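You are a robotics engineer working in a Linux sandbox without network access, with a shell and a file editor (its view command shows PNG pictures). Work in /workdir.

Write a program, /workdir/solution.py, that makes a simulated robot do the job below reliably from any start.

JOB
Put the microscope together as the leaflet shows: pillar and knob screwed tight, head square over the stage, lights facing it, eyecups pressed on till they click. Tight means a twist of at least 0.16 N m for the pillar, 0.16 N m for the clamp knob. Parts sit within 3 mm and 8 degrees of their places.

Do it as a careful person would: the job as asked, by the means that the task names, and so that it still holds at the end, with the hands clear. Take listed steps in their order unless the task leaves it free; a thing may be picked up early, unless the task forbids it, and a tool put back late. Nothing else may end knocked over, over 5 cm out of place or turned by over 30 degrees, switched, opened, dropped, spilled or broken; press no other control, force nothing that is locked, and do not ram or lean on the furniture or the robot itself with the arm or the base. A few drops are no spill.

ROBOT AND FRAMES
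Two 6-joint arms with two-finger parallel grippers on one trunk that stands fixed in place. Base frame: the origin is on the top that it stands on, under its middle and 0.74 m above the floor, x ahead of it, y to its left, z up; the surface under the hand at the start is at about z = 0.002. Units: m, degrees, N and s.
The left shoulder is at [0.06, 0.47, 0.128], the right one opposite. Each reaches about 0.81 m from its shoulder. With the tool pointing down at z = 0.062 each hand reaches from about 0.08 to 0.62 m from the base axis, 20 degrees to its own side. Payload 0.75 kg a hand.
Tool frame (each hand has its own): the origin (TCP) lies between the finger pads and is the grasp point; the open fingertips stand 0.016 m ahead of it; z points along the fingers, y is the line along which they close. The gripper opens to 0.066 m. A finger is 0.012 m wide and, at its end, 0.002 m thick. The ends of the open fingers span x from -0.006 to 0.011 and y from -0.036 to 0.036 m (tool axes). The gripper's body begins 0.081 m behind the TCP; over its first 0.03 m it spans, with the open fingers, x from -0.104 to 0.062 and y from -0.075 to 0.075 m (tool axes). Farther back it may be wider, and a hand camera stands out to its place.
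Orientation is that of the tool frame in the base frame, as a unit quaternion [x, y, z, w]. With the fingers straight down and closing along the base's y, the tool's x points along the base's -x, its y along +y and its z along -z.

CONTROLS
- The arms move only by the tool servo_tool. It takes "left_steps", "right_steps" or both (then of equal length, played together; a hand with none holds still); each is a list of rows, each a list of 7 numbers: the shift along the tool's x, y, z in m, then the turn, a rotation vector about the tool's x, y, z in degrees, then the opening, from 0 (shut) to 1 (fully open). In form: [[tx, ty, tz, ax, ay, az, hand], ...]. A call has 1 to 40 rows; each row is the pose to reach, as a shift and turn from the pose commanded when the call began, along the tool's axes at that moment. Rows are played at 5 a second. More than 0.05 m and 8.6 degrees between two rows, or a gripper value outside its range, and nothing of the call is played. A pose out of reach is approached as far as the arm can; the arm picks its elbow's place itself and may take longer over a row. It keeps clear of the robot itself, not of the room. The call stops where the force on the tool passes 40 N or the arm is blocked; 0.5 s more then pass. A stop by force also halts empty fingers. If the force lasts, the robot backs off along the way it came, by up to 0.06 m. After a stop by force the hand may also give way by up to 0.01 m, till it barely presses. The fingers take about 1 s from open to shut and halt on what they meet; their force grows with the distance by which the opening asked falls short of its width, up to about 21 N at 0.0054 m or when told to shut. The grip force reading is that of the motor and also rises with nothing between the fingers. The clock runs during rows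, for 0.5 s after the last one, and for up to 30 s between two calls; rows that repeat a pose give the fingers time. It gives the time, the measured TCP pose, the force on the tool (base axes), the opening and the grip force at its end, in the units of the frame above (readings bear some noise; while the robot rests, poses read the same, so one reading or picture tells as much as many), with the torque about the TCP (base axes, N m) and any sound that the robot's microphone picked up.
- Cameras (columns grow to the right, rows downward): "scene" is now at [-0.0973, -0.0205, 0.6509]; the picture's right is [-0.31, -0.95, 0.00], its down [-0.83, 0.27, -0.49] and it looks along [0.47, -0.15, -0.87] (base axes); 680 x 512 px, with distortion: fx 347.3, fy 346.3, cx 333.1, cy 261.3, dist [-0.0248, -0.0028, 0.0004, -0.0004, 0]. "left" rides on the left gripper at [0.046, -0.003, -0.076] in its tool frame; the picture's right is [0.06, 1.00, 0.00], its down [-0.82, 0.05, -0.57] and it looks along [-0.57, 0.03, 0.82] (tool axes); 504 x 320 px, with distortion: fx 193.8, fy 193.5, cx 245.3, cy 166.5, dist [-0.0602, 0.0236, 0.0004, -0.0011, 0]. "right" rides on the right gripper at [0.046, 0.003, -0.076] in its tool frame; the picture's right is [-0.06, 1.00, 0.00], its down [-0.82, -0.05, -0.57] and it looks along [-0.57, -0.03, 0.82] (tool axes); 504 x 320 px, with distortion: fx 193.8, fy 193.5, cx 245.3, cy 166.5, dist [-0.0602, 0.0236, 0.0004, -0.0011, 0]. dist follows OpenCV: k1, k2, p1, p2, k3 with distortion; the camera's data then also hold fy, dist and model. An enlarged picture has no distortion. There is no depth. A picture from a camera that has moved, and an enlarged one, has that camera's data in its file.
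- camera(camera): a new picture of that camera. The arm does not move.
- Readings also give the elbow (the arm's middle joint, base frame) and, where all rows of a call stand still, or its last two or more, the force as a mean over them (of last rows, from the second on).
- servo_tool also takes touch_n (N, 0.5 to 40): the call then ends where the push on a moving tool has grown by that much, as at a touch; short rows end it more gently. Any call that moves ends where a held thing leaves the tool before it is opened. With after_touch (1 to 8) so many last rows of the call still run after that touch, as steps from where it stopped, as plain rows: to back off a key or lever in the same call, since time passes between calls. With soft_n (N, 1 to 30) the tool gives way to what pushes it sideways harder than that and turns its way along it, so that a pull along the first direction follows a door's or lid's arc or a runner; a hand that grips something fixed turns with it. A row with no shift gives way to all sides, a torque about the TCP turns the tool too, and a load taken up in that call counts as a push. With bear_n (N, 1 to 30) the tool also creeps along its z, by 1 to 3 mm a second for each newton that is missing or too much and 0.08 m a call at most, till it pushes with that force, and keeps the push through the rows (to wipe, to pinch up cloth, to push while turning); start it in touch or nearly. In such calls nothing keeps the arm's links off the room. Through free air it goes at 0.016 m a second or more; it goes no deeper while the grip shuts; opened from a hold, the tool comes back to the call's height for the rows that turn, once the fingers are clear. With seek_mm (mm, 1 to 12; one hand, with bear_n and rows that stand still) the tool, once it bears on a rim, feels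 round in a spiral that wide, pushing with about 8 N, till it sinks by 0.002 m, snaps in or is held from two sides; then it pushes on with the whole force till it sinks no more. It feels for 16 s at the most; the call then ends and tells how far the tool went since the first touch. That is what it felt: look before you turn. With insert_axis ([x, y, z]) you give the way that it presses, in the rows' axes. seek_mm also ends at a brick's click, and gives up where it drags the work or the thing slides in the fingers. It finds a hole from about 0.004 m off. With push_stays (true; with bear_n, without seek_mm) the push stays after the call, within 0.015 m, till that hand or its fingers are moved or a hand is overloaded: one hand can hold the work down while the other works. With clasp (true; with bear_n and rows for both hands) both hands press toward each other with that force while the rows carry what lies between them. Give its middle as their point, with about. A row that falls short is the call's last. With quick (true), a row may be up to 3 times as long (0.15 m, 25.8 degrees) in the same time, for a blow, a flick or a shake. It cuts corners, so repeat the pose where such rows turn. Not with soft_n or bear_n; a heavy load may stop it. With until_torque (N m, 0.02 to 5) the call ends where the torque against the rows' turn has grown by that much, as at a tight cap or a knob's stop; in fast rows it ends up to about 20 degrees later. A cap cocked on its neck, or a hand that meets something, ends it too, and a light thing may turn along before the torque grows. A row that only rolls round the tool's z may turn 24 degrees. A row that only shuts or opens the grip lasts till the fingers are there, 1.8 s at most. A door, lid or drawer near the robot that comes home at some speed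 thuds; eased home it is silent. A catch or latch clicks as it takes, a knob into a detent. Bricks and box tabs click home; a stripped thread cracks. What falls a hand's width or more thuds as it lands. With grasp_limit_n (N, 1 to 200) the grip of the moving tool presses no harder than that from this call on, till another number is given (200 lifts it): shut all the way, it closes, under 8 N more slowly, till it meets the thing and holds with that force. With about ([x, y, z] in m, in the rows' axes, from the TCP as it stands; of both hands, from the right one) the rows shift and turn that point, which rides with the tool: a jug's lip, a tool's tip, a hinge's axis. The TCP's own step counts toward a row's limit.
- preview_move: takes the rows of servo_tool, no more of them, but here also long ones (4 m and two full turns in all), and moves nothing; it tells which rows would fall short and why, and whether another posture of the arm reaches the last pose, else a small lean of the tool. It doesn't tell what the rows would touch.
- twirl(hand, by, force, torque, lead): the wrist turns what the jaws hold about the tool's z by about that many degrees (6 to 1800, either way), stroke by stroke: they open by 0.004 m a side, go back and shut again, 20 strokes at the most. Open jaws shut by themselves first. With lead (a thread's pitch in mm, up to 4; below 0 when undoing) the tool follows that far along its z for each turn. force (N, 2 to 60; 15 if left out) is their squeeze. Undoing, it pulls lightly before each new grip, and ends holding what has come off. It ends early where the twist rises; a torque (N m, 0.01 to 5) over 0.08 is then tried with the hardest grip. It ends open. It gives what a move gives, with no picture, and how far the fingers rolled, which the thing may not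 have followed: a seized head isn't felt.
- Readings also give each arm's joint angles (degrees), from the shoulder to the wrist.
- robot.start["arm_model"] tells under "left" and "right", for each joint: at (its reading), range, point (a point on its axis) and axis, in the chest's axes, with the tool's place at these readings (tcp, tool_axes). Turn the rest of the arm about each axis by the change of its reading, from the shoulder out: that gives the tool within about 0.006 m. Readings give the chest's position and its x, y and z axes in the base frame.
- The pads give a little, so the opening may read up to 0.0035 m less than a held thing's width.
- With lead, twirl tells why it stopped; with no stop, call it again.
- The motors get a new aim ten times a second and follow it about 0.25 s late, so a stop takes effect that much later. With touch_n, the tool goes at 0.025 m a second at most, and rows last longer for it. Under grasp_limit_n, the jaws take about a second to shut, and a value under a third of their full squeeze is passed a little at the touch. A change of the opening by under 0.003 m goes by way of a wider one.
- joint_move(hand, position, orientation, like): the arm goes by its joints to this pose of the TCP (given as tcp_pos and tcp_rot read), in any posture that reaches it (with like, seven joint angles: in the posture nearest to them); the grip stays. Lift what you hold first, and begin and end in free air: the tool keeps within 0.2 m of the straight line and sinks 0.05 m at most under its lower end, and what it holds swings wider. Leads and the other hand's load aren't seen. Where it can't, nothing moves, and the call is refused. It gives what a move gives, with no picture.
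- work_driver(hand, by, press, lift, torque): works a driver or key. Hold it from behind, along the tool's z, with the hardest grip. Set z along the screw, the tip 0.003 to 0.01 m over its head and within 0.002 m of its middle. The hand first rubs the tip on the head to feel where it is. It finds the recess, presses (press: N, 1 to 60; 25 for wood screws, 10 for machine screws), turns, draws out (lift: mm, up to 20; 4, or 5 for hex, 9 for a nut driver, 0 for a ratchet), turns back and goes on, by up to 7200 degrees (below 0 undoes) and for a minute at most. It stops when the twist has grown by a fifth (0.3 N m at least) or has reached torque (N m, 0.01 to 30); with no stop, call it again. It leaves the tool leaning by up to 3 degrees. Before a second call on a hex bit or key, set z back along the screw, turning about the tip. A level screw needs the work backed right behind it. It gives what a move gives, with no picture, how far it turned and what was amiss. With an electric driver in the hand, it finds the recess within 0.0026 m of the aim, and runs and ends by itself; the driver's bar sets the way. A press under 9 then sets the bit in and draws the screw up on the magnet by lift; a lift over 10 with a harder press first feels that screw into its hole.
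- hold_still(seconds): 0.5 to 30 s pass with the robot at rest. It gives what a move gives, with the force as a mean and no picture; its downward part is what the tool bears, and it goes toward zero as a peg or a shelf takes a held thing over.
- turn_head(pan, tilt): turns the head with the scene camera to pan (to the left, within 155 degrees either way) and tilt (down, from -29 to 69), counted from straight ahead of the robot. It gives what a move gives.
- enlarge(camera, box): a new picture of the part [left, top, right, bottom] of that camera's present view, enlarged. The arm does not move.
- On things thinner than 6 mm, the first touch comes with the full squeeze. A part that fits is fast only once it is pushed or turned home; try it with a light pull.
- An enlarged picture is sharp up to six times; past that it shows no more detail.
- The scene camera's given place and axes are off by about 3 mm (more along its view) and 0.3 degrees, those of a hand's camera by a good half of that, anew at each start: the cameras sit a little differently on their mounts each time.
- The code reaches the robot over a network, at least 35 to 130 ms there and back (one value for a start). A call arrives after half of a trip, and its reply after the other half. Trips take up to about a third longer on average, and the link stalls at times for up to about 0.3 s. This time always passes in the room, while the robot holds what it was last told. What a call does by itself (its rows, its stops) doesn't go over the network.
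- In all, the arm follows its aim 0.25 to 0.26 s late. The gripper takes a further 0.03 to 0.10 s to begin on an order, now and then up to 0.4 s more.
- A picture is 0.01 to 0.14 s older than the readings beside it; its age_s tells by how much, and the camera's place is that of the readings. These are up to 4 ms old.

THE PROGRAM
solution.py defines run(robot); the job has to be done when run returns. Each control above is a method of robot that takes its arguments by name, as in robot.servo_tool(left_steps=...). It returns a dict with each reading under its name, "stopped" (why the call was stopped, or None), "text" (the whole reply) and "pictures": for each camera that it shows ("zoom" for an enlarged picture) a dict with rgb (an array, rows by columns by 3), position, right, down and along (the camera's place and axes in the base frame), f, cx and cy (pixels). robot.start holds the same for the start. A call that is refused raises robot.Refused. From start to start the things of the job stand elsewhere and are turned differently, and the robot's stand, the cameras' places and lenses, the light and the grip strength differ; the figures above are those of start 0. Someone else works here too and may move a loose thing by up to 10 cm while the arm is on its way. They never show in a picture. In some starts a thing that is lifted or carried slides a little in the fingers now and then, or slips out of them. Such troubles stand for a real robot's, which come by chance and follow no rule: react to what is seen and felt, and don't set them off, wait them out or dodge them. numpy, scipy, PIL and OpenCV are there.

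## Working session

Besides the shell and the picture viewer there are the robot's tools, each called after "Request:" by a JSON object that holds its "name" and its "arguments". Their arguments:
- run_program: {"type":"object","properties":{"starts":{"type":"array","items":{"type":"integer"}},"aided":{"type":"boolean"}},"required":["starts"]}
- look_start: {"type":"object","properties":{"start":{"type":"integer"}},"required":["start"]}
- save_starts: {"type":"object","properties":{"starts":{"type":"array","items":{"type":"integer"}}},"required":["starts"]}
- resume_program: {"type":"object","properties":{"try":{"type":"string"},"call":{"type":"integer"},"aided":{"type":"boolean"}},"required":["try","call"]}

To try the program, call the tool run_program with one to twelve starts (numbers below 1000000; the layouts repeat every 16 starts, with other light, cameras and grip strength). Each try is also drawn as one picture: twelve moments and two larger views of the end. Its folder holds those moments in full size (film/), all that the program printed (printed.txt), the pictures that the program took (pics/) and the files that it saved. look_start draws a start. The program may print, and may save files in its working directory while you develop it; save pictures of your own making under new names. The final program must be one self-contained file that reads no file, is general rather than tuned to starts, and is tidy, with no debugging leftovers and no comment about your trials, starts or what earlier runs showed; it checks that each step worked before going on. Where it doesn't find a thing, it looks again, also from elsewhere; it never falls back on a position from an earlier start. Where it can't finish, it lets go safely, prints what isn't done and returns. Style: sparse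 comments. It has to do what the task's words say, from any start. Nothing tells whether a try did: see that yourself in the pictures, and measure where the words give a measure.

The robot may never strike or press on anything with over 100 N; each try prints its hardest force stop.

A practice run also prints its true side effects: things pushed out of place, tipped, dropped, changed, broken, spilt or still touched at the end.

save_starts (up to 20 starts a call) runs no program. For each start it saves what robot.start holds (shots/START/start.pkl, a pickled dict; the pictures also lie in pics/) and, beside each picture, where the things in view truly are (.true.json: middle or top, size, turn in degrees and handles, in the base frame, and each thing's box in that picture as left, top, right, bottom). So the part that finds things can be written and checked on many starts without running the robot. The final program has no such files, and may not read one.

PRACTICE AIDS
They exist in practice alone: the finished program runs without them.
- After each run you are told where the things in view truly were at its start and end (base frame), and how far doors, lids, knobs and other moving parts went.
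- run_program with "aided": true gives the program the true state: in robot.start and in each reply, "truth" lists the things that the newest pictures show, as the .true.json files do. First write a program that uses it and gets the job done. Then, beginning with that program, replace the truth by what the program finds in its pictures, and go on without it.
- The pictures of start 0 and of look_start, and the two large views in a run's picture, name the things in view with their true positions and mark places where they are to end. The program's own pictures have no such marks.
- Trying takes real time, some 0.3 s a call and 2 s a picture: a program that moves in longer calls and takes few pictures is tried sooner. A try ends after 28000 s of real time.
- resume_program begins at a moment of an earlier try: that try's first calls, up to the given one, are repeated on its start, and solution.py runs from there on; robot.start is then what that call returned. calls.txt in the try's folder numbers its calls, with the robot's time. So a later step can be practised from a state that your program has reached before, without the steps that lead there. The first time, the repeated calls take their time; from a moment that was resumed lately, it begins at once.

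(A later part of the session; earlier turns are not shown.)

View /tmp/a.png

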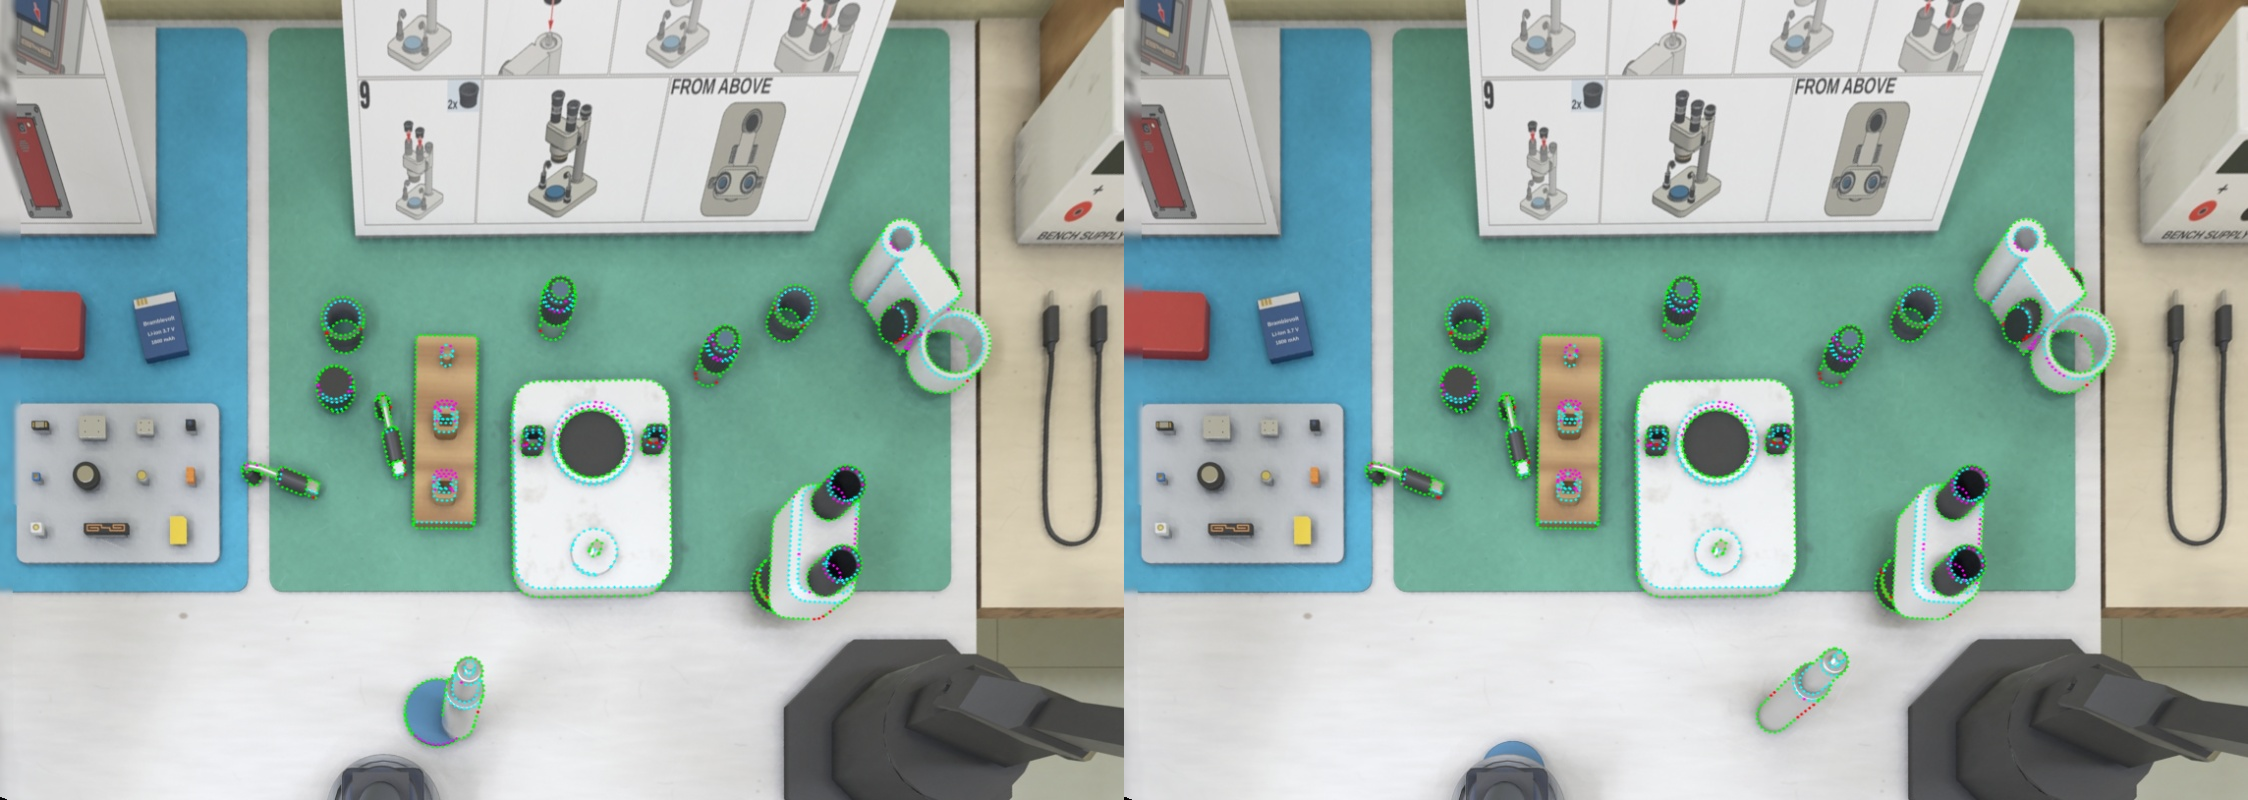

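```bash
cd /workdir && wc -l src/*.py && cat src/h_plan.py
```

```text
    98 src/a_geom.py
    40 src/b_kin.py
   162 src/c_mesh.py
    70 src/d_parts.py
   223 src/e_view.py
   171 src/f_scan.py
   229 src/g_arm.py
   296 src/h_plan.py
   294 src/i_bench.py
   204 src/j_hands.py
   350 src/k_job.py
  2137 total


# ---------------------------------------------------------------- planning

TABLE, TIP, STEEPEST = 0.002, 16.0, 62
FINGER_DOTS = [np.vstack([p[p[:, 2] > -0.02], q[q[:, 2] <= -0.02]]) for p, q in ((m.skin, m.dots(6 * MM)) for m in FINGERS)]
PALM_DOTS = PALM.dots(11 * MM)
ROBOT_DOTS = Mesh(
    piece([(50, 0), (50, 20), (28, 20), (28, 600)], ROBOT),
    *[piece([(105, 0), (105, 25), (68, 25), (68, 170), (0, 170)], ROBOT, shift(1000 * p * (1, 1, 0))) for p in SHOULDER.values()]).dots(6 * MM)
KEPT_CLEAR = np.array([(2, s * 34, -11, 108) for s in (1, -1)] + [(-3, s * 32, -80, 136) for s in (1, -1)] + [(-96, 0, -105, 108)]) * MM

# Where each part may be pinched: the point (mm), the width there, the way across, how far the tips may pass the point, and a cost.
PINCHES = {
    'plate': [((0, 0, 6), 59.6, EY, (3.0,), 0)],
    'light': [((0, 0, z), 15.6, EX, (7.0, 4.5, 2.5), cost) for z, cost in ((23, 0), (27, 0.15), (19, 0.3))]
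    + [((0, 0, 45), 5.6, EX, (4.5, 2.5), 3), ((0, 0, 4), 9.5, EX, (4.5, 2.5), 3.5)],
    'pillar': [((0, 0, 83), 30, EY, (13.0,), 0), ((0, 0, 62), 30, EY, (10.0, 7.0), 0.15)],
    'bracket': [((0, 74, 30), 31.6, EX, (10.0,), 0), ((0, 60, 22), 42.4, EZ, (10.0,), 3)],
    'knob': [((0, 0, 17.5), 33.2, EY, (10.0,), 0)],
    'head': [((0, 0, 66), 55, EY, (6.5,), 0), ((0, 0, 30), 48.6, EX, (8.0,), 3)],
    'eyepiece': [((0, 0, 27), 29.4, EY, (6.0,), 0)],
    'eyecup': [((0, 0, 14), 38, EY, (8.0,), 0)],
}
SCREWED = ('pillar', 'knob')
MAKESHIFT = 3


class Grasp:
    def __init__(self, mesh, point, width, closing, lean, depth, cost, play):
        self.point, self.closing, self.lean, self.depth, self.cost = vec(*point), closing, lean, depth, cost
        self.width, self.opening = width * MM, min(width * MM + play, WIDEST)
        self.tool = self.frame(closing)
        x, _, z = apply(inv(self.tool), mesh.points).T
        self.standoff = max(0.04, 0.03 - z[np.abs(x) < 0.022].min(initial=0))

    def frame(self, closing):
        R = tool_axes(rot(closing, self.lean) @ (EX if abs(closing[2]) == 1 else -EZ), closing)
        return pose(R, (self.point - R @ (0.3, 0, TIP - self.depth)) * MM)

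    def tool_at(self, part):
        """The tool's pose for the part as it now lies, with the fingertips clear of what it lies on."""
        closing = self.closing
        if part.kind in ROUND + ('light',) and abs(part.T[2, 2]) < 0.9:
            across = unit(np.cross(part.T[2, :3], EZ))
            closing = across * np.sign(across @ closing)
        T = part.T @ self.frame(closing)
        short = lowest(part) + 1.5 * MM - apply(T, finger_dots(self.opening))[:, 2].min()
        return backed(T, max(short, 0) / -T[2, 2])


def lowest(body):
    return apply(body.T, body.mesh.points)[:, 2].min()


def grasps(part, cramped=False):
    """The ways to hold a part as it lies; the cramped ones open less and take it anywhere."""
    def closings(way):
        if part.kind == 'light':
            across = unit(np.cross(part.T[2, :3], EZ))
            return [across, -across] if part.T[2, 2] < 0.9 else [level(a) for a in range(0, 360, 45)]
        return [way] if part.kind in ROUND else [way, -way]

    options = [Grasp(part.mesh, point, width, closing, lean, depth, cost + 0.25 * k + 0.6 * (play < 0.016), play)
               for point, width, way, depths, cost in PINCHES[part.kind] if cramped or cost < MAKESHIFT
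               for k, depth in enumerate(depths) for closing in closings(way) for play in (0.016, 0.009)[:1 + cramped]
               for lean in np.arange(-180, 180, 15 if cramped else 7.5)]
    tree = cKDTree(part.mesh.skin)

    def fits(grasp):
        hand = np.vstack([finger_dots(grasp.width + extra) for extra in (0.005, 0.016)] + [PALM_DOTS])
        hand = np.vstack([apply(backed(grasp.tool, d), hand) for d in (0, 0.012, 0.024)])
        hand = hand[np.all((hand > tree.mins - 2 * MM) & (hand < tree.maxes + 2 * MM), 1)]
        return tree.query(hand, distance_upper_bound=2 * MM)[0].min(initial=1) > 1.6 * MM

    downs = [-T[2, :3] for T in twins(part.kind, part.T)[:2]]
    return [g for g in options if min(abs(g.lean) - 30, *(angle(g.tool[:3, 2], down) for down in downs)) < STEEPEST and fits(g)]


def finger_dots(width):
    return np.vstack([dots + sign * EY * width / 2 for dots, sign in zip(FINGER_DOTS, (1, -1))])


def twins(kind, T):
    """The poses in which a part looks just the same."""
    if kind not in ROUND:
        return [T, T @ pose(rot(EZ, 180))] if kind == 'head' else [T]
    if abs(T[2, 2]) > 0.9:
        return [T @ pose(rot(EZ, a)) for a in range(0, 360, 15)]
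    return [T @ pose(rot(EZ, heading(T[2, :3]) + a)) for a in (0, 180)]


def backed(T, distance):
    return T @ shift(0, 0, -distance)


def raised(T, height):
    return shift(0, 0, height) @ T


class Room:
    """Tells how far a hand and its load stay from everything else."""

    def __init__(self, bodies, walls, watcher, shunned=()):
        self.watcher, self.shunned = watcher, shunned
        dots = np.vstack([walls, ROBOT_DOTS] + [apply(b.T, b.mesh.skin) for b in bodies])
        self.tree, roof = cKDTree(dots, 32, balanced_tree=False), np.full((256, 256), -1.0)
        np.maximum.at(roof, self.cells(dots), dots[:, 2])
        self.roofs = {k: cv2.dilate(roof, np.ones((2 * k + 1,) * 2)) for k in (2, 3, 9, 16)}

    @staticmethod
    def cells(points):
        return tuple((points[:, :2].T * 100 + 128).astype(int))

    def free(self, points, cm=3):
        """The least distance from the points to anything, up to so many cm."""
        most = cm / 100
        points = points[points[:, 2] < self.roofs[cm][self.cells(points)] + most]
        for some in points[::12], points:
            most = self.tree.query(some, distance_upper_bound=most)[0].min(initial=most)
        return most

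    def around(self, arm, q, widths, floor=TABLE):
        """The clearance of the fingers, and of the rest of the arm."""
        T, places, _ = chain(arm.side, q + arm.error[:6])
        T = moved(T, arm.error[6:])
        fingers, palm = apply(T, np.vstack([finger_dots(w) for w in widths])), apply(T, PALM_DOTS)
        forearm = self.free(np.linspace(places[2], places[3], 10), 9) - 0.05
        return (self.free(fingers, 2) if fingers[:, 2].min() > floor + 1.4 * MM else 0.0,
                min(self.free(palm, 3) - 0.004, palm[:, 2].min() - TABLE, forearm))


def off_foot(side, T):
    """How far the gripper stays outside the zone round its own arm's foot, which the robot keeps clear."""
    p = KEPT_CLEAR[:, :3] @ np.swapaxes(T[..., :3, :3], -1, -2) + T[..., None, :3, 3] - SHOULDER[side] * (1, 1, 0)
    return np.min(np.linalg.norm(np.maximum(np.abs(p) - (0.024, 0.022, 0.036), 0), axis=-1) - KEPT_CLEAR[:, 3], -1)


def posture_costs(arm, grasp, poses):
    """How awkward it is for the arm to hold a part in these poses."""
    T = poses @ grasp.tool
    tilt = np.degrees(np.arccos(np.clip(-T[..., 2, 2], -1, 1)))
    if tilt.min() > STEEPEST:
        return tilt + np.inf
    stances = np.array([T, backed(T, grasp.standoff), raised(T, 0.045)])
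    q, clear = arm.reach(stances, 6), off_foot(arm.side, stances).min(0)
    cost = (tilt / 40) ** 2 + 0.3 * (q[0, ..., 3] / 90) ** 2 + 0.3 * (q[0, ..., 5] / 150) ** 4
    cost += 3 * ramp(q[..., 4].min(0), 35, 10) + 3 * ramp(q[..., 2].min(0), 40, 15) + 6 * ramp(clear, 0.025, -0.005) ** 2
    return np.where((tilt < STEEPEST) & (clear > -0.005) & (np.ptp(q, axis=0).max(-1) < 45), cost, np.inf)


class Site:
    """The poses that a part may have at one end of a move, and what it costs an arm to hold it there."""

    def __init__(self, room, part, poses):
        self.room, self.poses = room, np.array(poses)
        self.floor, self.bounds, self.costs = lowest(Body(part.mesh, poses[0])), {}, {}

    def postures(self, arm, grasp):
        if (arm, grasp) not in self.bounds:
            self.bounds[arm, grasp] = posture_costs(arm, grasp, self.poses)
        return self.bounds[arm, grasp]

    def crowding(self, arm, grasp, T):
        stances = [(T, (grasp.opening, (grasp.opening + grasp.width) / 2, grasp.width))]
        stances += [(way(T, d), (grasp.opening,)) for way, far in ((backed, grasp.standoff), (raised, 0.035)) for d in (0.015, far)]
        fingers = rest = np.inf
        for P, widths in stances:
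            q = arm.joints(P)
            fingers, rest = np.minimum((fingers, rest), (0, 0) if q is None else self.room.around(arm, q, widths, self.floor))
            if fingers < 1.8 * MM or rest < 6 * MM:
                return np.inf
        sights = apply(T, np.array([[x, y, 0.012] for x in (-0.012, 0.012) for y in (-0.012, 0.012)]))
        hidden = np.mean(cast([Body(PALM, T)], self.room.watcher, unit(sights - self.room.watcher))[3] >= 0)
        failed = sum(norm(d[:3]) < 0.02 and norm(d[3:]) < 0.5 for d in (gap(T, P) for P in self.room.shunned))
        return 3 * ramp(fingers, 8 * MM, 1 * MM) ** 2 + 3 * ramp(rest, 22 * MM, 5 * MM) ** 2 + 0.8 * hidden + 2.5 * failed

    def best(self, arm, grasp):
        """The least cost, and the part's pose for it."""
        if (arm, grasp) not in self.costs:
            bounds, best = self.postures(arm, grasp), (np.inf, None)
            for k in np.argsort(bounds):
                if bounds[k] >= best[0] - 0.1:
                    break
                best = min(best, (bounds[k] + self.crowding(arm, grasp, self.poses[k] @ grasp.tool), self.poses[k]), key=lambda b: b[0])
            self.costs[arm, grasp] = best
        return self.costs[arm, grasp]


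class Anywhere:
    """The site of a part that is in the hand already, or that has no further goal."""

    def postures(self, arm, grasp):
        return np.zeros(1)

    def best(self, arm, grasp):
        return 0.0, None


class Move:
    def __init__(self, cost=np.inf, arm=None, grasp=None, start=None, end=None):
        self.cost, self.arm, self.grasp, self.start, self.end = cost, arm, grasp, start, end


def best_move(start, end, holds, limit=np.inf):
    """The cheapest of the holds (an arm and a grasp each) for taking a part from one site to the other."""
    best = Move(limit)
    holds = [hold for hold in holds if start.postures(*hold).min() < limit]
    bounds = [hold[1].cost + start.postures(*hold).min() + end.postures(*hold).min() for hold in holds]
    for k in np.argsort(bounds):
        if bounds[k] >= best.cost - 0.1:
            break
        arm, grasp = holds[k]
        first, A = start.best(arm, grasp)
        if grasp.cost + first + end.postures(arm, grasp).min() < best.cost:
            second, B = end.best(arm, grasp)
            best = min(best, Move(grasp.cost + first + second, arm, grasp, A, B), key=lambda m: m.cost)
    return best if best.arm else Move()


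def best_detour(room, part, start, end, stops, holds_in, holds_out, limit=30):
    """The cost of the cheapest way by one of the stops (a cost and its poses each), and the move to that stop."""
    if not stops:
        return np.inf, Move()
    poses = np.array([T for _, twin in stops for T in twin])
    firsts = np.cumsum([0] + [len(twin) for _, twin in stops[:-1]])
    bounds, usable = np.array([cost for cost, _ in stops]), []
    for site, holds in (start, holds_in), (end, holds_out):
        bound = np.full(len(stops), np.inf)
        usable.append([])
        for arm, grasp in sorted(holds, key=lambda hold: hold[1].cost + site.postures(*hold).min()):
            if site.postures(arm, grasp).min() < limit:
                here = grasp.cost + np.minimum.reduceat(posture_costs(arm, grasp, poses), firsts)
                if np.any(here + site.postures(arm, grasp).min() < np.minimum(bound + 1, limit)) and site.best(arm, grasp)[0] < limit:
                    bound = np.minimum(bound, here + site.best(arm, grasp)[0])
                    usable[-1].append((arm, grasp))
        bounds = bounds + bound
    best = (limit, Move())
    for k in np.argsort(bounds)[:60]:
        if bounds[k] >= best[0] - 0.5:
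            break
        stop, left = Site(room, part, stops[k][1]), best[0] - stops[k][0]
        onward = best_move(stop, end, usable[1], left).cost
        first = best_move(start, stop, usable[0], left - onward)
        if first.arm:
            best = (stops[k][0] + first.cost + onward, first)
    return best if best[1].arm else (np.inf, Move())


def lying_up(part):
    """What will point up when the part is put on its side, much as it lies."""
    up = part.T[2, :3] * (1, 1, 0) if part.kind == 'light' else EX
    ups = [unit(up + 1e-9) * np.cos(a) + EZ * np.sin(a) for a in np.radians(np.arange(-25, 26))]
    return min(ups, key=lambda u: part.mesh.middle * EZ @ u - (part.mesh.points @ u).min())


def route(room, arm, T, load):
    """Joint stations from where the arm is to a pose, lifted as far as it takes to pass everything."""
    end, best = arm.joints(T), (0.0, None)
    if end is None:
        raise Trouble(f'the {arm.side} arm does not reach')

    def above(P, height, drawn):
        Q = raised(P, max(height - P[2, 3], 0))
        inward = unit((SHOULDER[arm.side] - P[:3, 3]) * (1, 1, 0))
        for pull in np.arange(drawn, 0.2, 0.02):
            q = arm.joints(shift(inward * pull) @ Q)
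            if q is not None and q[2] > 22 or pull == 0 and height <= P[2, 3]:
                return q
        return None

    def clearance(q):
        clear = min(room.around(arm, q, (max(arm.opening, arm.width),)))
        P = arm.true(q)
        points = apply(P, np.vstack([load, [0, arm.width / 2, TIP * MM]]))
        return min(clear, room.free(points), points[:, 2].min() - TABLE, off_foot(arm.side, P) + 0.006)

    ends = [(arm.T, clearance(arm.q)), (T, clearance(end))]
    heights = np.r_[0, np.arange(min(arm.T[2, 3], T[2, 3]) + 0.03, 0.45, 0.035)]
    for (first, last), height in itertools.product(((0, 0), (0.05, 0), (0, 0.05), (-0.04, -0.04)), heights):
        stations = [arm.q, above(arm.T, height, first), above(T, height, last), end]
        if any(q is None for q in stations) or max(np.abs(stations[k] - stations[k + 1]).max() for k in (0, 2)) > 100:
            continue
        share = 1.0
        for q in arm.paced(stations, 0.02):
            place = arm.true(q)[:3, 3]
            need = min([0.018] + [0.7 * clear + 0.2 * norm(place - P[:3, 3]) for P, clear in ends])
            share = min(share, clearance(q) / max(need, 1e-4))
            if share < best[0]:
                break
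        if share >= 1:
            return stations
        best = max(best, (share, stations), key=lambda b: b[0])
    if best[0] < 0.4:
        raise Trouble(f'the {arm.side} arm has no clear way')
    return best[1]
```

```bash
cd /workdir && cat src/i_bench.py
```

```text
# ---------------------------------------------------------------- seeing the bench

AREA = (0.04, 0.62, -0.6, 0.27)
SIGHT = (0.02, 0.76, -0.68, 0.36)
PARK = {'left': (0.27, 0.45, 0.3), 'right': (0.27, -0.56, 0.3)}
LOOKOUTS = [('right', 0.24, -0.46), ('right', 0.44, -0.42), ('right', 0.2, -0.22), ('left', 0.26, 0.2), ('right', 0.42, -0.16)]
BASE_DOUBT = doubt((1, 1, 0.1), (0.05, 0.05, 0.5))


class Lost(Trouble):
    def __init__(self, part, how='is not where it was'):
        super().__init__(f'the {part.kind} {how}')
        self.part = part


def stack_doubts(host):
    """How a fitted part and those that carry it may have moved on one another."""
    if host.parent is None:
        return {host: BASE_DOUBT} if host.mesh else {}
    swivel = host.T[:3, :3] @ vec(0, STUD - STAGE, 0) * MM if host.kind == 'bracket' else np.zeros(3)
    return {host: doubt(0.5, (0.5, 0.5, 2.5), pivot=swivel)} | stack_doubts(host.parent)


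def pointing_down(side, place):
    place = vec(*place)
    return pose(tool_axes(-EZ, level(heading(place - SHOULDER[side]) + 90)), place)


def corners(body):
    return apply(body.T, body.mesh.points[::5])


def blot(image, top, bodies):
    for body in bodies:
        hull = cv2.convexHull(top.project(apply(body.T, body.mesh.points)).astype(np.int32))
        cv2.fillConvexPoly(image, hull, 0)
        cv2.polylines(image, [hull], True, 0, 9)
    return image


def leaflet_dots(top, bodies):
    """Points on the sheets that lean against the wall, and on the wall behind them."""
    rgb = top.rgb
    paper = (np.ptp(rgb, axis=2) < 0.2 * rgb.max(2)).astype(np.uint8)
    paper = cv2.morphologyEx(paper, cv2.MORPH_CLOSE, np.ones((9, 9)))
    paper = blot(paper, top, [b for b in bodies if b.kind in ('base', 'head', 'bracket', 'pillar')])
    paper = cv2.morphologyEx(paper, cv2.MORPH_OPEN, np.ones((60, 50)))
    labels = cv2.connectedComponents(paper)[1]
    paper = np.isin(labels, labels[0][labels[0] > 0])
    paper[int((SIGHT[1] - 0.36) * MAP_SCALE):] = False
    u = np.arange(0, paper.shape[1], 5)
    u = u[paper[:, u].any(0)]
    if not len(u):
        return np.zeros((0, 3))
    feet = np.column_stack([SIGHT[1] - (len(paper) - paper[::-1, u].argmax(0)) / MAP_SCALE, SIGHT[3] - u / MAP_SCALE, 0 * u])
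    sheets = feet[:, None] + np.linspace(0, 1, 60)[:, None] * vec(0.16, 0, 0.27)
    wall = np.stack(np.meshgrid(np.percentile(feet[:, 0], 50) + 0.16, np.arange(-0.7, 0.5, 0.01), np.arange(0, 0.6, 0.01)), -1)
    return np.vstack([sheets.reshape(-1, 3), wall.reshape(-1, 3)])


def bare_spots(top, bodies):
    """Places on the table, each with the distance to the nearest edge that is not one of these bodies'."""
    smooth = cv2.GaussianBlur(top.rgb, (0, 0), 1.2)
    slope = np.linalg.norm(np.dstack([cv2.Sobel(smooth, -1, *d) for d in ((1, 0), (0, 1))]), axis=2)
    plain = (blot(slope, top, bodies) < 0.25) & top.seen
    clear = cv2.distanceTransform(plain.astype(np.uint8), cv2.DIST_L2, 5) / MAP_SCALE
    places = np.array([(x, y, 0) for x in np.arange(0.1, 0.5, 0.02) for y in np.arange(-0.5, 0.11, 0.02)])
    u, v = top.project(places).astype(int).T
    return places, clear[v, u]


class Bench:
    """Keeps track of the parts and the hands by what the cameras show."""

    def __init__(self, robot):
        self.robot = robot
        self.arms = {side: Arm(robot, side) for side in ('right', 'left')}
        self.missing = [Body(MESHES[kind], kind=kind) for kind, n in COUNT.items() for _ in range(n)]
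        self.base = self.missing[0]
        self.parts, self.inspected, self.shunned, self.walls, self.scene = [], [], [], np.zeros((0, 3)), None

    def loose(self):
        return [p for p in self.parts if p.parent is None and p.kind in PINCHES]

    def room(self, *without):
        return Room([p for p in self.parts if p not in without], self.walls, self.scene.T[:3, 3], self.shunned)

    def robot_bodies(self):
        return [b for arm in self.arms.values() for b in [arm.hand] + arm.fingers]

    def carry(self, arm, T):
        load = apply(arm.held.local, arm.held.mesh.skin[::3]) if arm.held else np.zeros((0, 3))
        arm.follow(arm.paced(route(self.room(arm.held), arm, T, load), 0.03 if arm.held else 0.04))

    def park(self, arm):
        T = pointing_down(arm.side, PARK[arm.side])
        if norm(arm.T[:3, 3] - T[:3, 3]) > 0.05:
            self.carry(arm, T)

    def take_turn(self, arm):
        for other in self.arms.values():
            if other is not arm:
                self.park(other)
        if not arm.calibrated:
            self.calibrate(arm)

    def chart(self):
        views = [self.scene.view(balance=not self.parts)]
        x0, x1, y0, y1 = AREA
        box = zoom_box(views[0], np.array([[x, y, z] for x in (x0, x1) for y in (y0, y1) for z in (0, 0.1)]), 0)
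        return views + self.scene.tiles(box, 3, 3)

    def survey(self):
        """Clears the view, finds the parts, and corrects the scene camera's place by them."""
        for arm in self.arms.values():
            out = arm.T[:3, 3] - SHOULDER[arm.side]
            lifted = SHOULDER[arm.side] * (1, 1, 0) + level(heading(out)) * min(norm(out[:2]), 0.38) + EZ * max(0.3, arm.T[2, 3])
            stations = [arm.near(pointing_down(arm.side, p)) for p in (lifted, PARK[arm.side])]
            arm.follow(arm.paced([arm.q] + stations, 0.04))
        for pan, tilt in (-22, 56), (-32, 52), (-12, 60):
            self.robot.turn_head(pan=pan, tilt=tilt)
            self.scene = Eye(self.robot, 'scene', self.robot.camera(camera='scene')['pictures']['scene'])
            views = self.chart()
            top = map_of(views, SIGHT)
            self.find(top, AREA)
            if self.base in self.parts:
                break
        else:
            raise Trouble('the base was not found')
        free = {p: lying_doubt(p) for p in self.parts}
        free[self.base], free[self.scene] = doubt((6, 6, 0.1), (0.05, 0.05, 5)), doubt(4, 0.4)
        fit(views[1:] + self.scene.zoom(corners(self.base)), self.parts, free, reaches=(3, 2, 1.2, 1))
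        top = map_of(views, SIGHT)
        self.find_all(top)
        self.walls, self.spots = leaflet_dots(top, self.parts), bare_spots(top, self.parts)

    def find(self, top, area, **how):
        """Takes up those of the missing parts that the map shows."""
        wanted = [p for p in self.missing if p.parent is None]
        if wanted:
            for body in detect(top, [p.kind for p in wanted], self.parts + self.robot_bodies(), area, **how):
                part = next(p for p in self.missing if p.kind == body.kind and p.parent is None)
                part.T = resting('base', EZ, heading(body.T[:3, 0]), body.middle, TABLE) if part is self.base else body.T
                self.parts += [p for p in self.missing if p.rides_on(part)]
                self.missing = [p for p in self.missing if p not in self.parts]

    def find_all(self, top, area=SIGHT):
        """Looks for the missing parts where they were, as they usually stand, as they lie after a fall, and on the base."""
        self.find(top, area, guesses=self.guesses())
        self.find(top, area, ups=FALLEN)
        if self.base in self.parts:
            x, y, _ = self.base.middle
            ups = {kind: USUAL[kind] + FALLEN.get(kind, []) for kind in PINCHES}
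            self.find(top, (x - 0.1, x + 0.1, y - 0.1, y + 0.1), ups=ups, floor=0.021)

    def guesses(self):
        return [(p.kind, p.T, 0.01) for p in self.missing if p.local[:3, 3].any()]

    def forget(self, part):
        part.attach(None)
        self.missing += [p for p in self.parts if p.rides_on(part)]
        self.parts = [p for p in self.parts if p not in self.missing]
        self.inspected = [p for p in self.inspected if p in self.parts]

    def strays(self, view, least, parts):
        """The parts that the view should show plainly, but does not."""
        others = self.parts + [b for arm in self.arms.values() for b in arm.links()]
        return [p for p in parts if colour_share(view, p, others)[1] > (0.3 if p is self.base else 0.8) and quality(view, p, others) < least]

    def watch(self):
        for part in self.strays(self.scene.view(), 0.3, self.loose() + [self.base]):
            raise Lost(part)

    def verify(self, top, parts, doubts, least=0.5):
        """Follows the parts that have moved a little, and forgets those that are gone."""
        for part in self.strays(top, 0.65, parts):
            fit([top], list(doubts(part)), doubts(part), self.parts, (5, 3, 1.5))
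        for part in self.strays(top, least, parts):
            self.forget(part)

    def review(self):
        """Looks the bench over again, and finds the parts that are no longer where they were."""
        for arm in self.arms.values():
            self.park(arm)
        top = map_of(self.chart(), SIGHT)
        self.verify(top, [self.base] * (self.base in self.parts), lambda part: {part: BASE_DOUBT / 4})
        if self.base in self.missing:
            self.find(top, SIGHT, guesses=self.guesses())
        self.verify(top, [p for p in self.parts if p.parent and p.rides_on(self.base)], stack_doubts, 0.35)
        self.verify(top, [p for p in self.parts if p.parent is None and p is not self.base], lambda part: {part: 4 * lying_doubt(part)})
        self.find_all(top)
        self.spots = bare_spots(top, self.parts)

    def search(self, kind):
        """Looks for a part with the hands' cameras, from one place after another."""
        part = next(p for p in self.missing if p.kind == kind)
        aim = part.middle if part.local[:3, 3].any() else vec(0.35, -0.15, 0)
        for side, x, y in sorted(LOOKOUTS, key=lambda at: abs(norm(aim[:2] - at[1:]) - 0.22)):
            arm = self.arms[side]
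            T = pose(tool_axes(-EZ, level(heading(aim - (x, y, 0)) + 90)), (x, y, 0.3))
            if arm.held or arm.joints(T) is None:
                continue
            self.take_turn(arm)
            arm.opening = WIDEST
            self.carry(arm, T)
            views = [arm.eye.view()]
            views += arm.eye.tiles([0, 0, *views[0].size], 2, 2)
            self.align(arm, views[0])
            self.find_all(map_of(views, SIGHT))
            if sum(p.kind == kind for p in self.missing) == 0 or part in self.parts:
                return
        raise Trouble(f'the {kind} is nowhere to be seen')

    def calibrate(self, arm):
        """Finds where the hand truly is, from over the table, and where its camera sits on it."""
        aim = self.base.middle if arm.side == 'right' else vec(0.24, 0.1, 0)
        arm.opening = WIDEST
        self.carry(arm, pointing_down(arm.side, aim * (1, 1, 0) + (0, -0.04 if arm.side == 'right' else 0.04, 0.24)))
        wide = arm.eye.view(balance=True)
        tips = np.vstack([apply(f.T, np.array([[0, 0, 0.016], [0, 0, -0.02]])) for f in arm.fingers])
        fit(arm.eye.zoom(tips, 25), arm.fingers, {arm.eye: doubt(1.5, 0.1)}, reaches=(3, 2, 1))
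        covariance = self.align(arm, wide)[1]
        if covariance is None:
            raise Trouble(f'the {arm.side} camera does not show the parts')
        arm.learn(covariance)
        arm.calibrated = True

    def sight(self, arm, views, landmarks, subjects, reaches, priors):
        """Fits the hand and the subjects, allowing for small errors in the landmarks' places."""
        loose = {b: doubt(2, 2) if b.kind == 'light' else doubt(0.8, 0.5) for b in landmarks if b not in subjects and b is not self.base}
        kept = {b: b.local for b in loose}
        share, covariance = fit(views, [b for b in dict.fromkeys([*subjects, *landmarks]) if b.mesh], {arm.hand: arm.doubt()} | subjects | loose,
                                self.parts + self.robot_bodies(), reaches, priors, most=160)
        for b, local in kept.items():
            b.local = local
        return share, covariance[:6, :6]

    def align(self, arm, view):
        """Corrects the hand's pose by all that its camera shows."""
        shown = [p for p in self.parts if not p.rides_on(arm.hand) and view.shows(view.project(p.middle), -40)]
        prior, best = arm.T, (0.0, arm.T, None)
        root, chance = np.linalg.cholesky(np.linalg.inv(arm.doubt())), np.random.default_rng(0)
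        reaches = (10, 5, 2.5, 1.5) if arm.calibrated else (25, 15, 8, 4, 2)
        for attempt in range(12 if shown else 0):
            arm.hand.T = moved(prior, root @ chance.normal(size=6) * (attempt > 0))
            share, covariance = self.sight(arm, [view], shown, {}, reaches, {arm.hand: prior})
            best = max(best, (share, arm.T, covariance), key=lambda b: b[0])
            if best[0] > (0.6 if arm.calibrated else 0.7) - 0.02 * attempt:
                break
        arm.hand.T = best[1] if best[0] > 0.35 else prior
        return shown, best[2] if best[0] > 0.35 else None

    def portrait(self, part):
        """The scene camera's view of a resting part, for use when a hand hides it."""
        views = self.scene.zoom(corners(part), 14)
        for view in views:
            view.robot_then = [Body(b.mesh, b.T) for arm in self.arms.values() for b in arm.links()]
        return views

    def inspect(self, part):
        """Finds how high a part lies, by looking at it from a second place."""
        for arm in sorted(self.arms.values(), key=lambda arm: norm(part.middle - SHOULDER[arm.side]) + 0.15 * (arm.side == 'left')):
            out = (part.middle - SHOULDER[arm.side]) * (1, 1, 0)
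            T = pointing_down(arm.side, SHOULDER[arm.side] * (1, 1, 0) + unit(out) * np.clip(norm(out) - 0.04, 0.2, 0.47) + EZ * 0.2)
            if arm.joints(T) is not None:
                self.take_turn(arm)
                earlier = self.portrait(part)
                self.carry(arm, T)
                self.look(arm, {part: lying_doubt(part) / 9}, corners(part), earlier)
                break
        self.inspected.append(part)

    def look(self, arm, subjects, focus, earlier=None, least=0.42):
        """Fits the hand and the subjects (a dict of their information matrices) to close views of the focus points."""
        wide = arm.eye.view()
        close = arm.eye.zoom(focus, 25)
        far = self.scene.zoom(focus, 14) if earlier is None else earlier
        priors = {b: b.local for b in [arm.hand, self.scene, *subjects]}
        shown = self.align(arm, wide)[0]
        others = self.parts + self.robot_bodies()
        fit([wide] + far, list(subjects), subjects, others, (8, 5, 3), priors)
        views = [wide] + close + far
        parallax = {self.scene: doubt(0.1, 0.1, pivot=self.base.middle - self.scene.T[:3, 3])} if far else {}
        covariance = self.sight(arm, views, shown, subjects | parallax, (3, 1.8, 1), priors)[1]
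        scores = {b: max(quality(v, b, others) for v in views if not v.robot_then) for b in subjects}
        lost = [b for k, b in enumerate(subjects) if scores[b] < (0.3 if k else least)]
        if lost:
            for b, local in priors.items():
                b.local = local
            raise Lost(lost[0])
        arm.learn(covariance)
        return scores
```

```bash
cd /workdir && cat src/j_hands.py
```

```text
# ---------------------------------------------------------------- picking and placing

LEAN = {'pillar': 0, 'knob': 0, 'eyecup': 16, 'eyepiece': 23, 'head': 16, 'bracket': 16}
DETOUR = 2.0


def held_doubt(arm, slip=1.0):
    """How a part can have moved between the fingers."""
    pivot = apply(arm.T, vec(0, 0, 0.01)) - arm.held.T[:3, 3]
    return doubt(vec(2.5 * slip, 0.3, 2.5 * slip), vec(0.4, 6 * slip, 0.6), arm.T, pivot)


def distance(a, b):
    return cKDTree(apply(a.T, a.mesh.skin)).query(apply(b.T, b.mesh.skin[::3]))[0].min()


class Handler(Bench):
    def stops(self, part, room, side=None, room_wanted=1):
        """Poses in which the part may be put down for a while, upright or with that side up, each with a cost."""
        up = EZ if side is None else side
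        span = np.linalg.norm(apply(resting(part.kind, up), part.mesh.points)[:, :2], axis=1).max()
        places, bare = self.spots
        free = np.array([room.free(np.array([p + EZ * z for z in (0.01, 0.04, 0.08)]), 16) for p in places])
        costs = room_wanted * ramp(free - span, 0.02 + 0.03 * room_wanted, 0.01) + 1.5 * ramp(bare - span, 0.012, -0.005)
        chosen = []
        for k in np.argsort(costs):
            if bare[k] > 0.6 * span and free[k] > span + 0.012 and all(norm(places[k] - places[j]) > 0.035 for j in chosen):
                chosen.append(k)
        yaws = [0] if part.kind in ROUND and side is None else range(0, 360, 30)
        return [(costs[k], twins(part.kind, resting(part.kind, up, yaw, places[k], TABLE))) for k in chosen[:40] for yaw in yaws]

    def holds(self, part, cramped=False):
        """The holds (an arm and a grasp each) for a part as it lies, and those of them that serve to fit it."""
        holds = [(arm, grasp) for grasp in grasps(part, cramped) for arm in self.arms.values()]
        return holds, [(arm, grasp) for arm, grasp in holds if abs(grasp.lean) <= LEAN.get(part.kind, 180) and grasp.cost < MAKESHIFT]

    def plan(self, part, goals, perches):
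        """The cost of taking the part to one of the goals, the first move of that, and whether it is the only one."""
        room = self.room(part)
        start, end = Site(room, part, twins(part.kind, part.T)), Site(room, part, [raised(T, 2 * MM) for T in goals])
        holds, last = self.holds(part)
        direct = best_move(start, end, last)
        plans = [(direct.cost, direct, True)]
        if direct.cost > DETOUR + 0.5 and best_move(start, Anywhere(), holds).arm:
            ways = [(self.stops(part, room, lying_up(part) if perches else None), last)] if not perches or part.T[2, 2] < 0.9 else []
            if perches:
                ways.append(([(1.0, [raised(T, 2 * MM)]) for T in perches], self.holds(Body(part.mesh, goals[0], kind=part.kind))[1]))
            for stops, onward in ways:
                limit = min(30, *(plan[0] - DETOUR for plan in plans))
                cost, move = best_detour(room, part, start, end, stops, holds, onward, limit)
                plans.append((cost + DETOUR, move, False))
        return min(plans, key=lambda plan: plan[0])

    def aside(self, part, cramped=False, hold=None):
        """A move that puts the part down in the open, upright if that can be done."""
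        room = self.room(part)
        holds, last = self.holds(part, cramped)
        start = Anywhere() if hold else Site(room, part, twins(part.kind, part.T))
        last = [(arm, grasp) for arm, grasp in last if arm.side == 'right']
        sides = [None] * (part.kind != 'light') + [part.side if hold else lying_up(part)] * (part.kind in ROUND + ('light',))
        for side in sides if hold or best_move(start, Anywhere(), holds).arm else []:
            stops = [(cost, poses) for cost, poses in self.stops(part, room, side, 3) if hold or norm(poses[0][:2, 3] - part.T[:2, 3]) > 0.07]
            move = best_detour(room, part, start, Anywhere(), stops, [hold] if hold else holds, last if side is None else holds)[1]
            if move.arm:
                return move
        return Move()

    def resting_on(self, part):
        """The loose parts that would be lifted along with this one."""
        way = cKDTree(np.vstack([apply(raised(part.T, h), part.mesh.skin) for h in (0.005, 0.01, 0.02, 0.035)]))
        return [p for p in self.loose() if p is not part and way.query(apply(p.T, p.mesh.skin), distance_upper_bound=0.01)[0].min() < 1.8 * MM]

    def in_the_way(self, part, cramped):
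        """The loose parts without which the fingers would get at this one."""
        near = sorted((p for p in self.loose() if p is not part and distance(p, part) < 0.1), key=lambda p: distance(p, part))
        holds = self.holds(part, cramped)[0]
        for group in [[p] for p in near[:4]] + [near[:k] for k in range(2, len(near) + 1)]:
            if best_move(Site(self.room(part, *group), part, twins(part.kind, part.T)), Anywhere(), holds).arm:
                yield from group

    def approach(self, part, move):
        """Goes to the part, looks at it closely, and puts the open fingers round it."""
        arm, grasp = move.arm, move.grasp
        self.take_turn(arm)
        part.T, arm.opening, arm.grasp = move.start, grasp.opening, grasp
        self.intent, earlier = grasp.tool_at(part), self.portrait(part)
        self.carry(arm, backed(self.intent, grasp.standoff))
        self.watch()
        for distance in (grasp.standoff, 0.018):
            arm.settle(backed(grasp.tool_at(part), distance), 2.5)
            self.look(arm, stack_doubts(part) if part.parent else {part: lying_doubt(part) * 2}, corners(part), earlier, 0.5)
        T = grasp.tool_at(part)
        arm.settle(backed(T, 0.018), min(2.5, (grasp.opening - grasp.width) / MM / 4))
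        arm.glide(backed(T, 0.006), 0.006)
        arm.settle(backed(T, 0.005), 1.2)
        arm.glide(T, 0.003, touching=True)

    def pick(self, part, move):
        arm, grasp = move.arm, move.grasp
        self.approach(part, move)
        arm.grip(0)
        if not 0.87 * grasp.width - 0.002 < arm.width < grasp.width + 0.003:
            raise Lost(part, 'was missed')
        part.side = lying_up(part)
        part.attach(arm.hand)
        closing = part.local[1, :3] * (1, 1, 0) if part.kind in ROUND + ('light',) else grasp.closing
        point, R = apply(part.local, grasp.point * MM), swing(part.local[:3, :3] @ closing, EY)
        part.local, arm.held = pose(R, point * (1, 0, 1) - R @ point) @ part.local, part

    def lift(self, arm, height):
        """Goes straight up that far, or as far as the arm can."""
        for share in (1, 0.75, 0.5, 0.25):
            if arm.line(arm.T, raised(arm.T, share * height), -3):
                return arm.glide(raised(arm.T, share * height), 0.008, touching=True)

    def find_in_hand(self, arm):
        """Finds the held part again after it has slid between the fingers."""
        part, view, others = arm.held, arm.eye.view(), self.parts + self.robot_bodies()
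        before, offers = part.local, []
        for turn, x, z in itertools.product(range(-45, 46, 15), (-0.006, 0, 0.006), (0, 0.006, 0.012)):
            part.local = shift(x, 0, z) @ turned(before, EY, turn, vec(0, 0, 0.008))
            fit([view], [part], {part: held_doubt(arm)}, others, (5, 3, 1.5), most=100)
            offers.append((quality(view, part, others) - abs(turn) / 1000, part.local))
        part.local = max(offers, key=lambda offer: offer[0])[1]

    def hover(self, arm, host, seat, height):
        """Holds the part over its seat on the host, as both cameras see them."""
        part = arm.held
        target = lambda h: raised(host.T @ seat, h) @ inv(part.local)
        self.intent = target(0)
        self.carry(arm, target(height + 0.012))
        if not host.mesh:
            self.watch()
        for slip, h in ((1, height + 0.012), (0.15, height), (0.1, height)):
            arm.settle(target(h), 2)
            focus = np.vstack([corners(part), apply(host.T @ seat, part.mesh.points[::5])])
            try:
                self.look(arm, {part: held_doubt(arm, slip)} | stack_doubts(host), focus, least=0.55)
            except Lost as lost:
                if lost.part is part:
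                    self.find_in_hand(arm)
                self.look(arm, {part: held_doubt(arm, slip)} | stack_doubts(host), focus)
            d = gap(arm.T, target(h))
            if (h == height or not host.mesh) and norm(d[:2]) < 3 * MM and np.degrees(norm(d[3:])) < 2.5:
                break
        q = arm.joints(target(4 * MM), 0)
        fingers, rest = (0, 0) if q is None else self.room(part).around(arm, q, (arm.grasp.opening, arm.width), TABLE - 1.5 * MM)
        if fingers < 0.9 * MM or rest < 3 * MM:
            raise Trouble(f'the {part.kind} sits badly in the fingers')

    def lower(self, arm, host, seat, entry, rest=0.0, newtons=5):
        """Lets the part down past the rim at the entry height; gives the height at which it came to rest."""
        part = arm.held
        target = lambda h: raised(host.T @ seat, h) @ inv(part.local)
        height = lambda: part.T[2, 3] - (host.T @ seat)[2, 3]
        arm.glide(target(entry + 0.005), 0.006)
        arm.settle(target(entry + 0.004), 0.9 if host.mesh else 2, part.local[:3, 3])
        goal, before = entry + 0.004, np.inf
        while goal > rest and (goal > entry or height() < goal + 2.5 * MM):
            goal = max(goal - 0.008, rest - 0.001)
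            arm.glide(target(goal), 0.003, touching=True)
        while rest - 0.006 < height() < before - 1.5 * MM:
            before = height()
            arm.press(newtons)
        return height()

    def let_go(self, arm, parent=None):
        part, arm.held = arm.held, None
        part.attach(parent)
        arm.relax()
        arm.grip(arm.grasp.opening)
        self.back_off(arm)

    def back_off(self, arm):
        for share in (1, 0.75, 0.5):
            if arm.line(arm.T, backed(arm.T, share * arm.grasp.standoff), -3):
                return arm.glide(backed(arm.T, share * arm.grasp.standoff), 0.012)

    def set_down(self, arm, T):
        part, table, unsure = arm.held, Body(), 0.002
        try:
            self.hover(arm, table, T, 0.01)
        except Lost as lost:
            if lost.part is not part:
                raise
            unsure = 0.018
        if self.lower(arm, table, T, unsure, newtons=2) > unsure + 0.006:
            raise Trouble(f'something is under the {part.kind}')
        self.let_go(arm)
        self.look(arm, {part: lying_doubt(part)}, corners(part), least=0.6)
        self.inspected.append(part)

    def put_aside(self, arm):
        """Puts down what the hand holds, as it holds it now."""
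        grasp = copy(arm.grasp)
        grasp.tool = inv(arm.held.local)
        move = self.aside(arm.held, hold=(arm, grasp))
        if not move.arm:
            move = self.aside(arm.held, hold=(arm, arm.grasp))
        if not move.arm:
            raise Trouble(f'there is no place for the {arm.held.kind}')
        self.set_down(arm, move.end)
```

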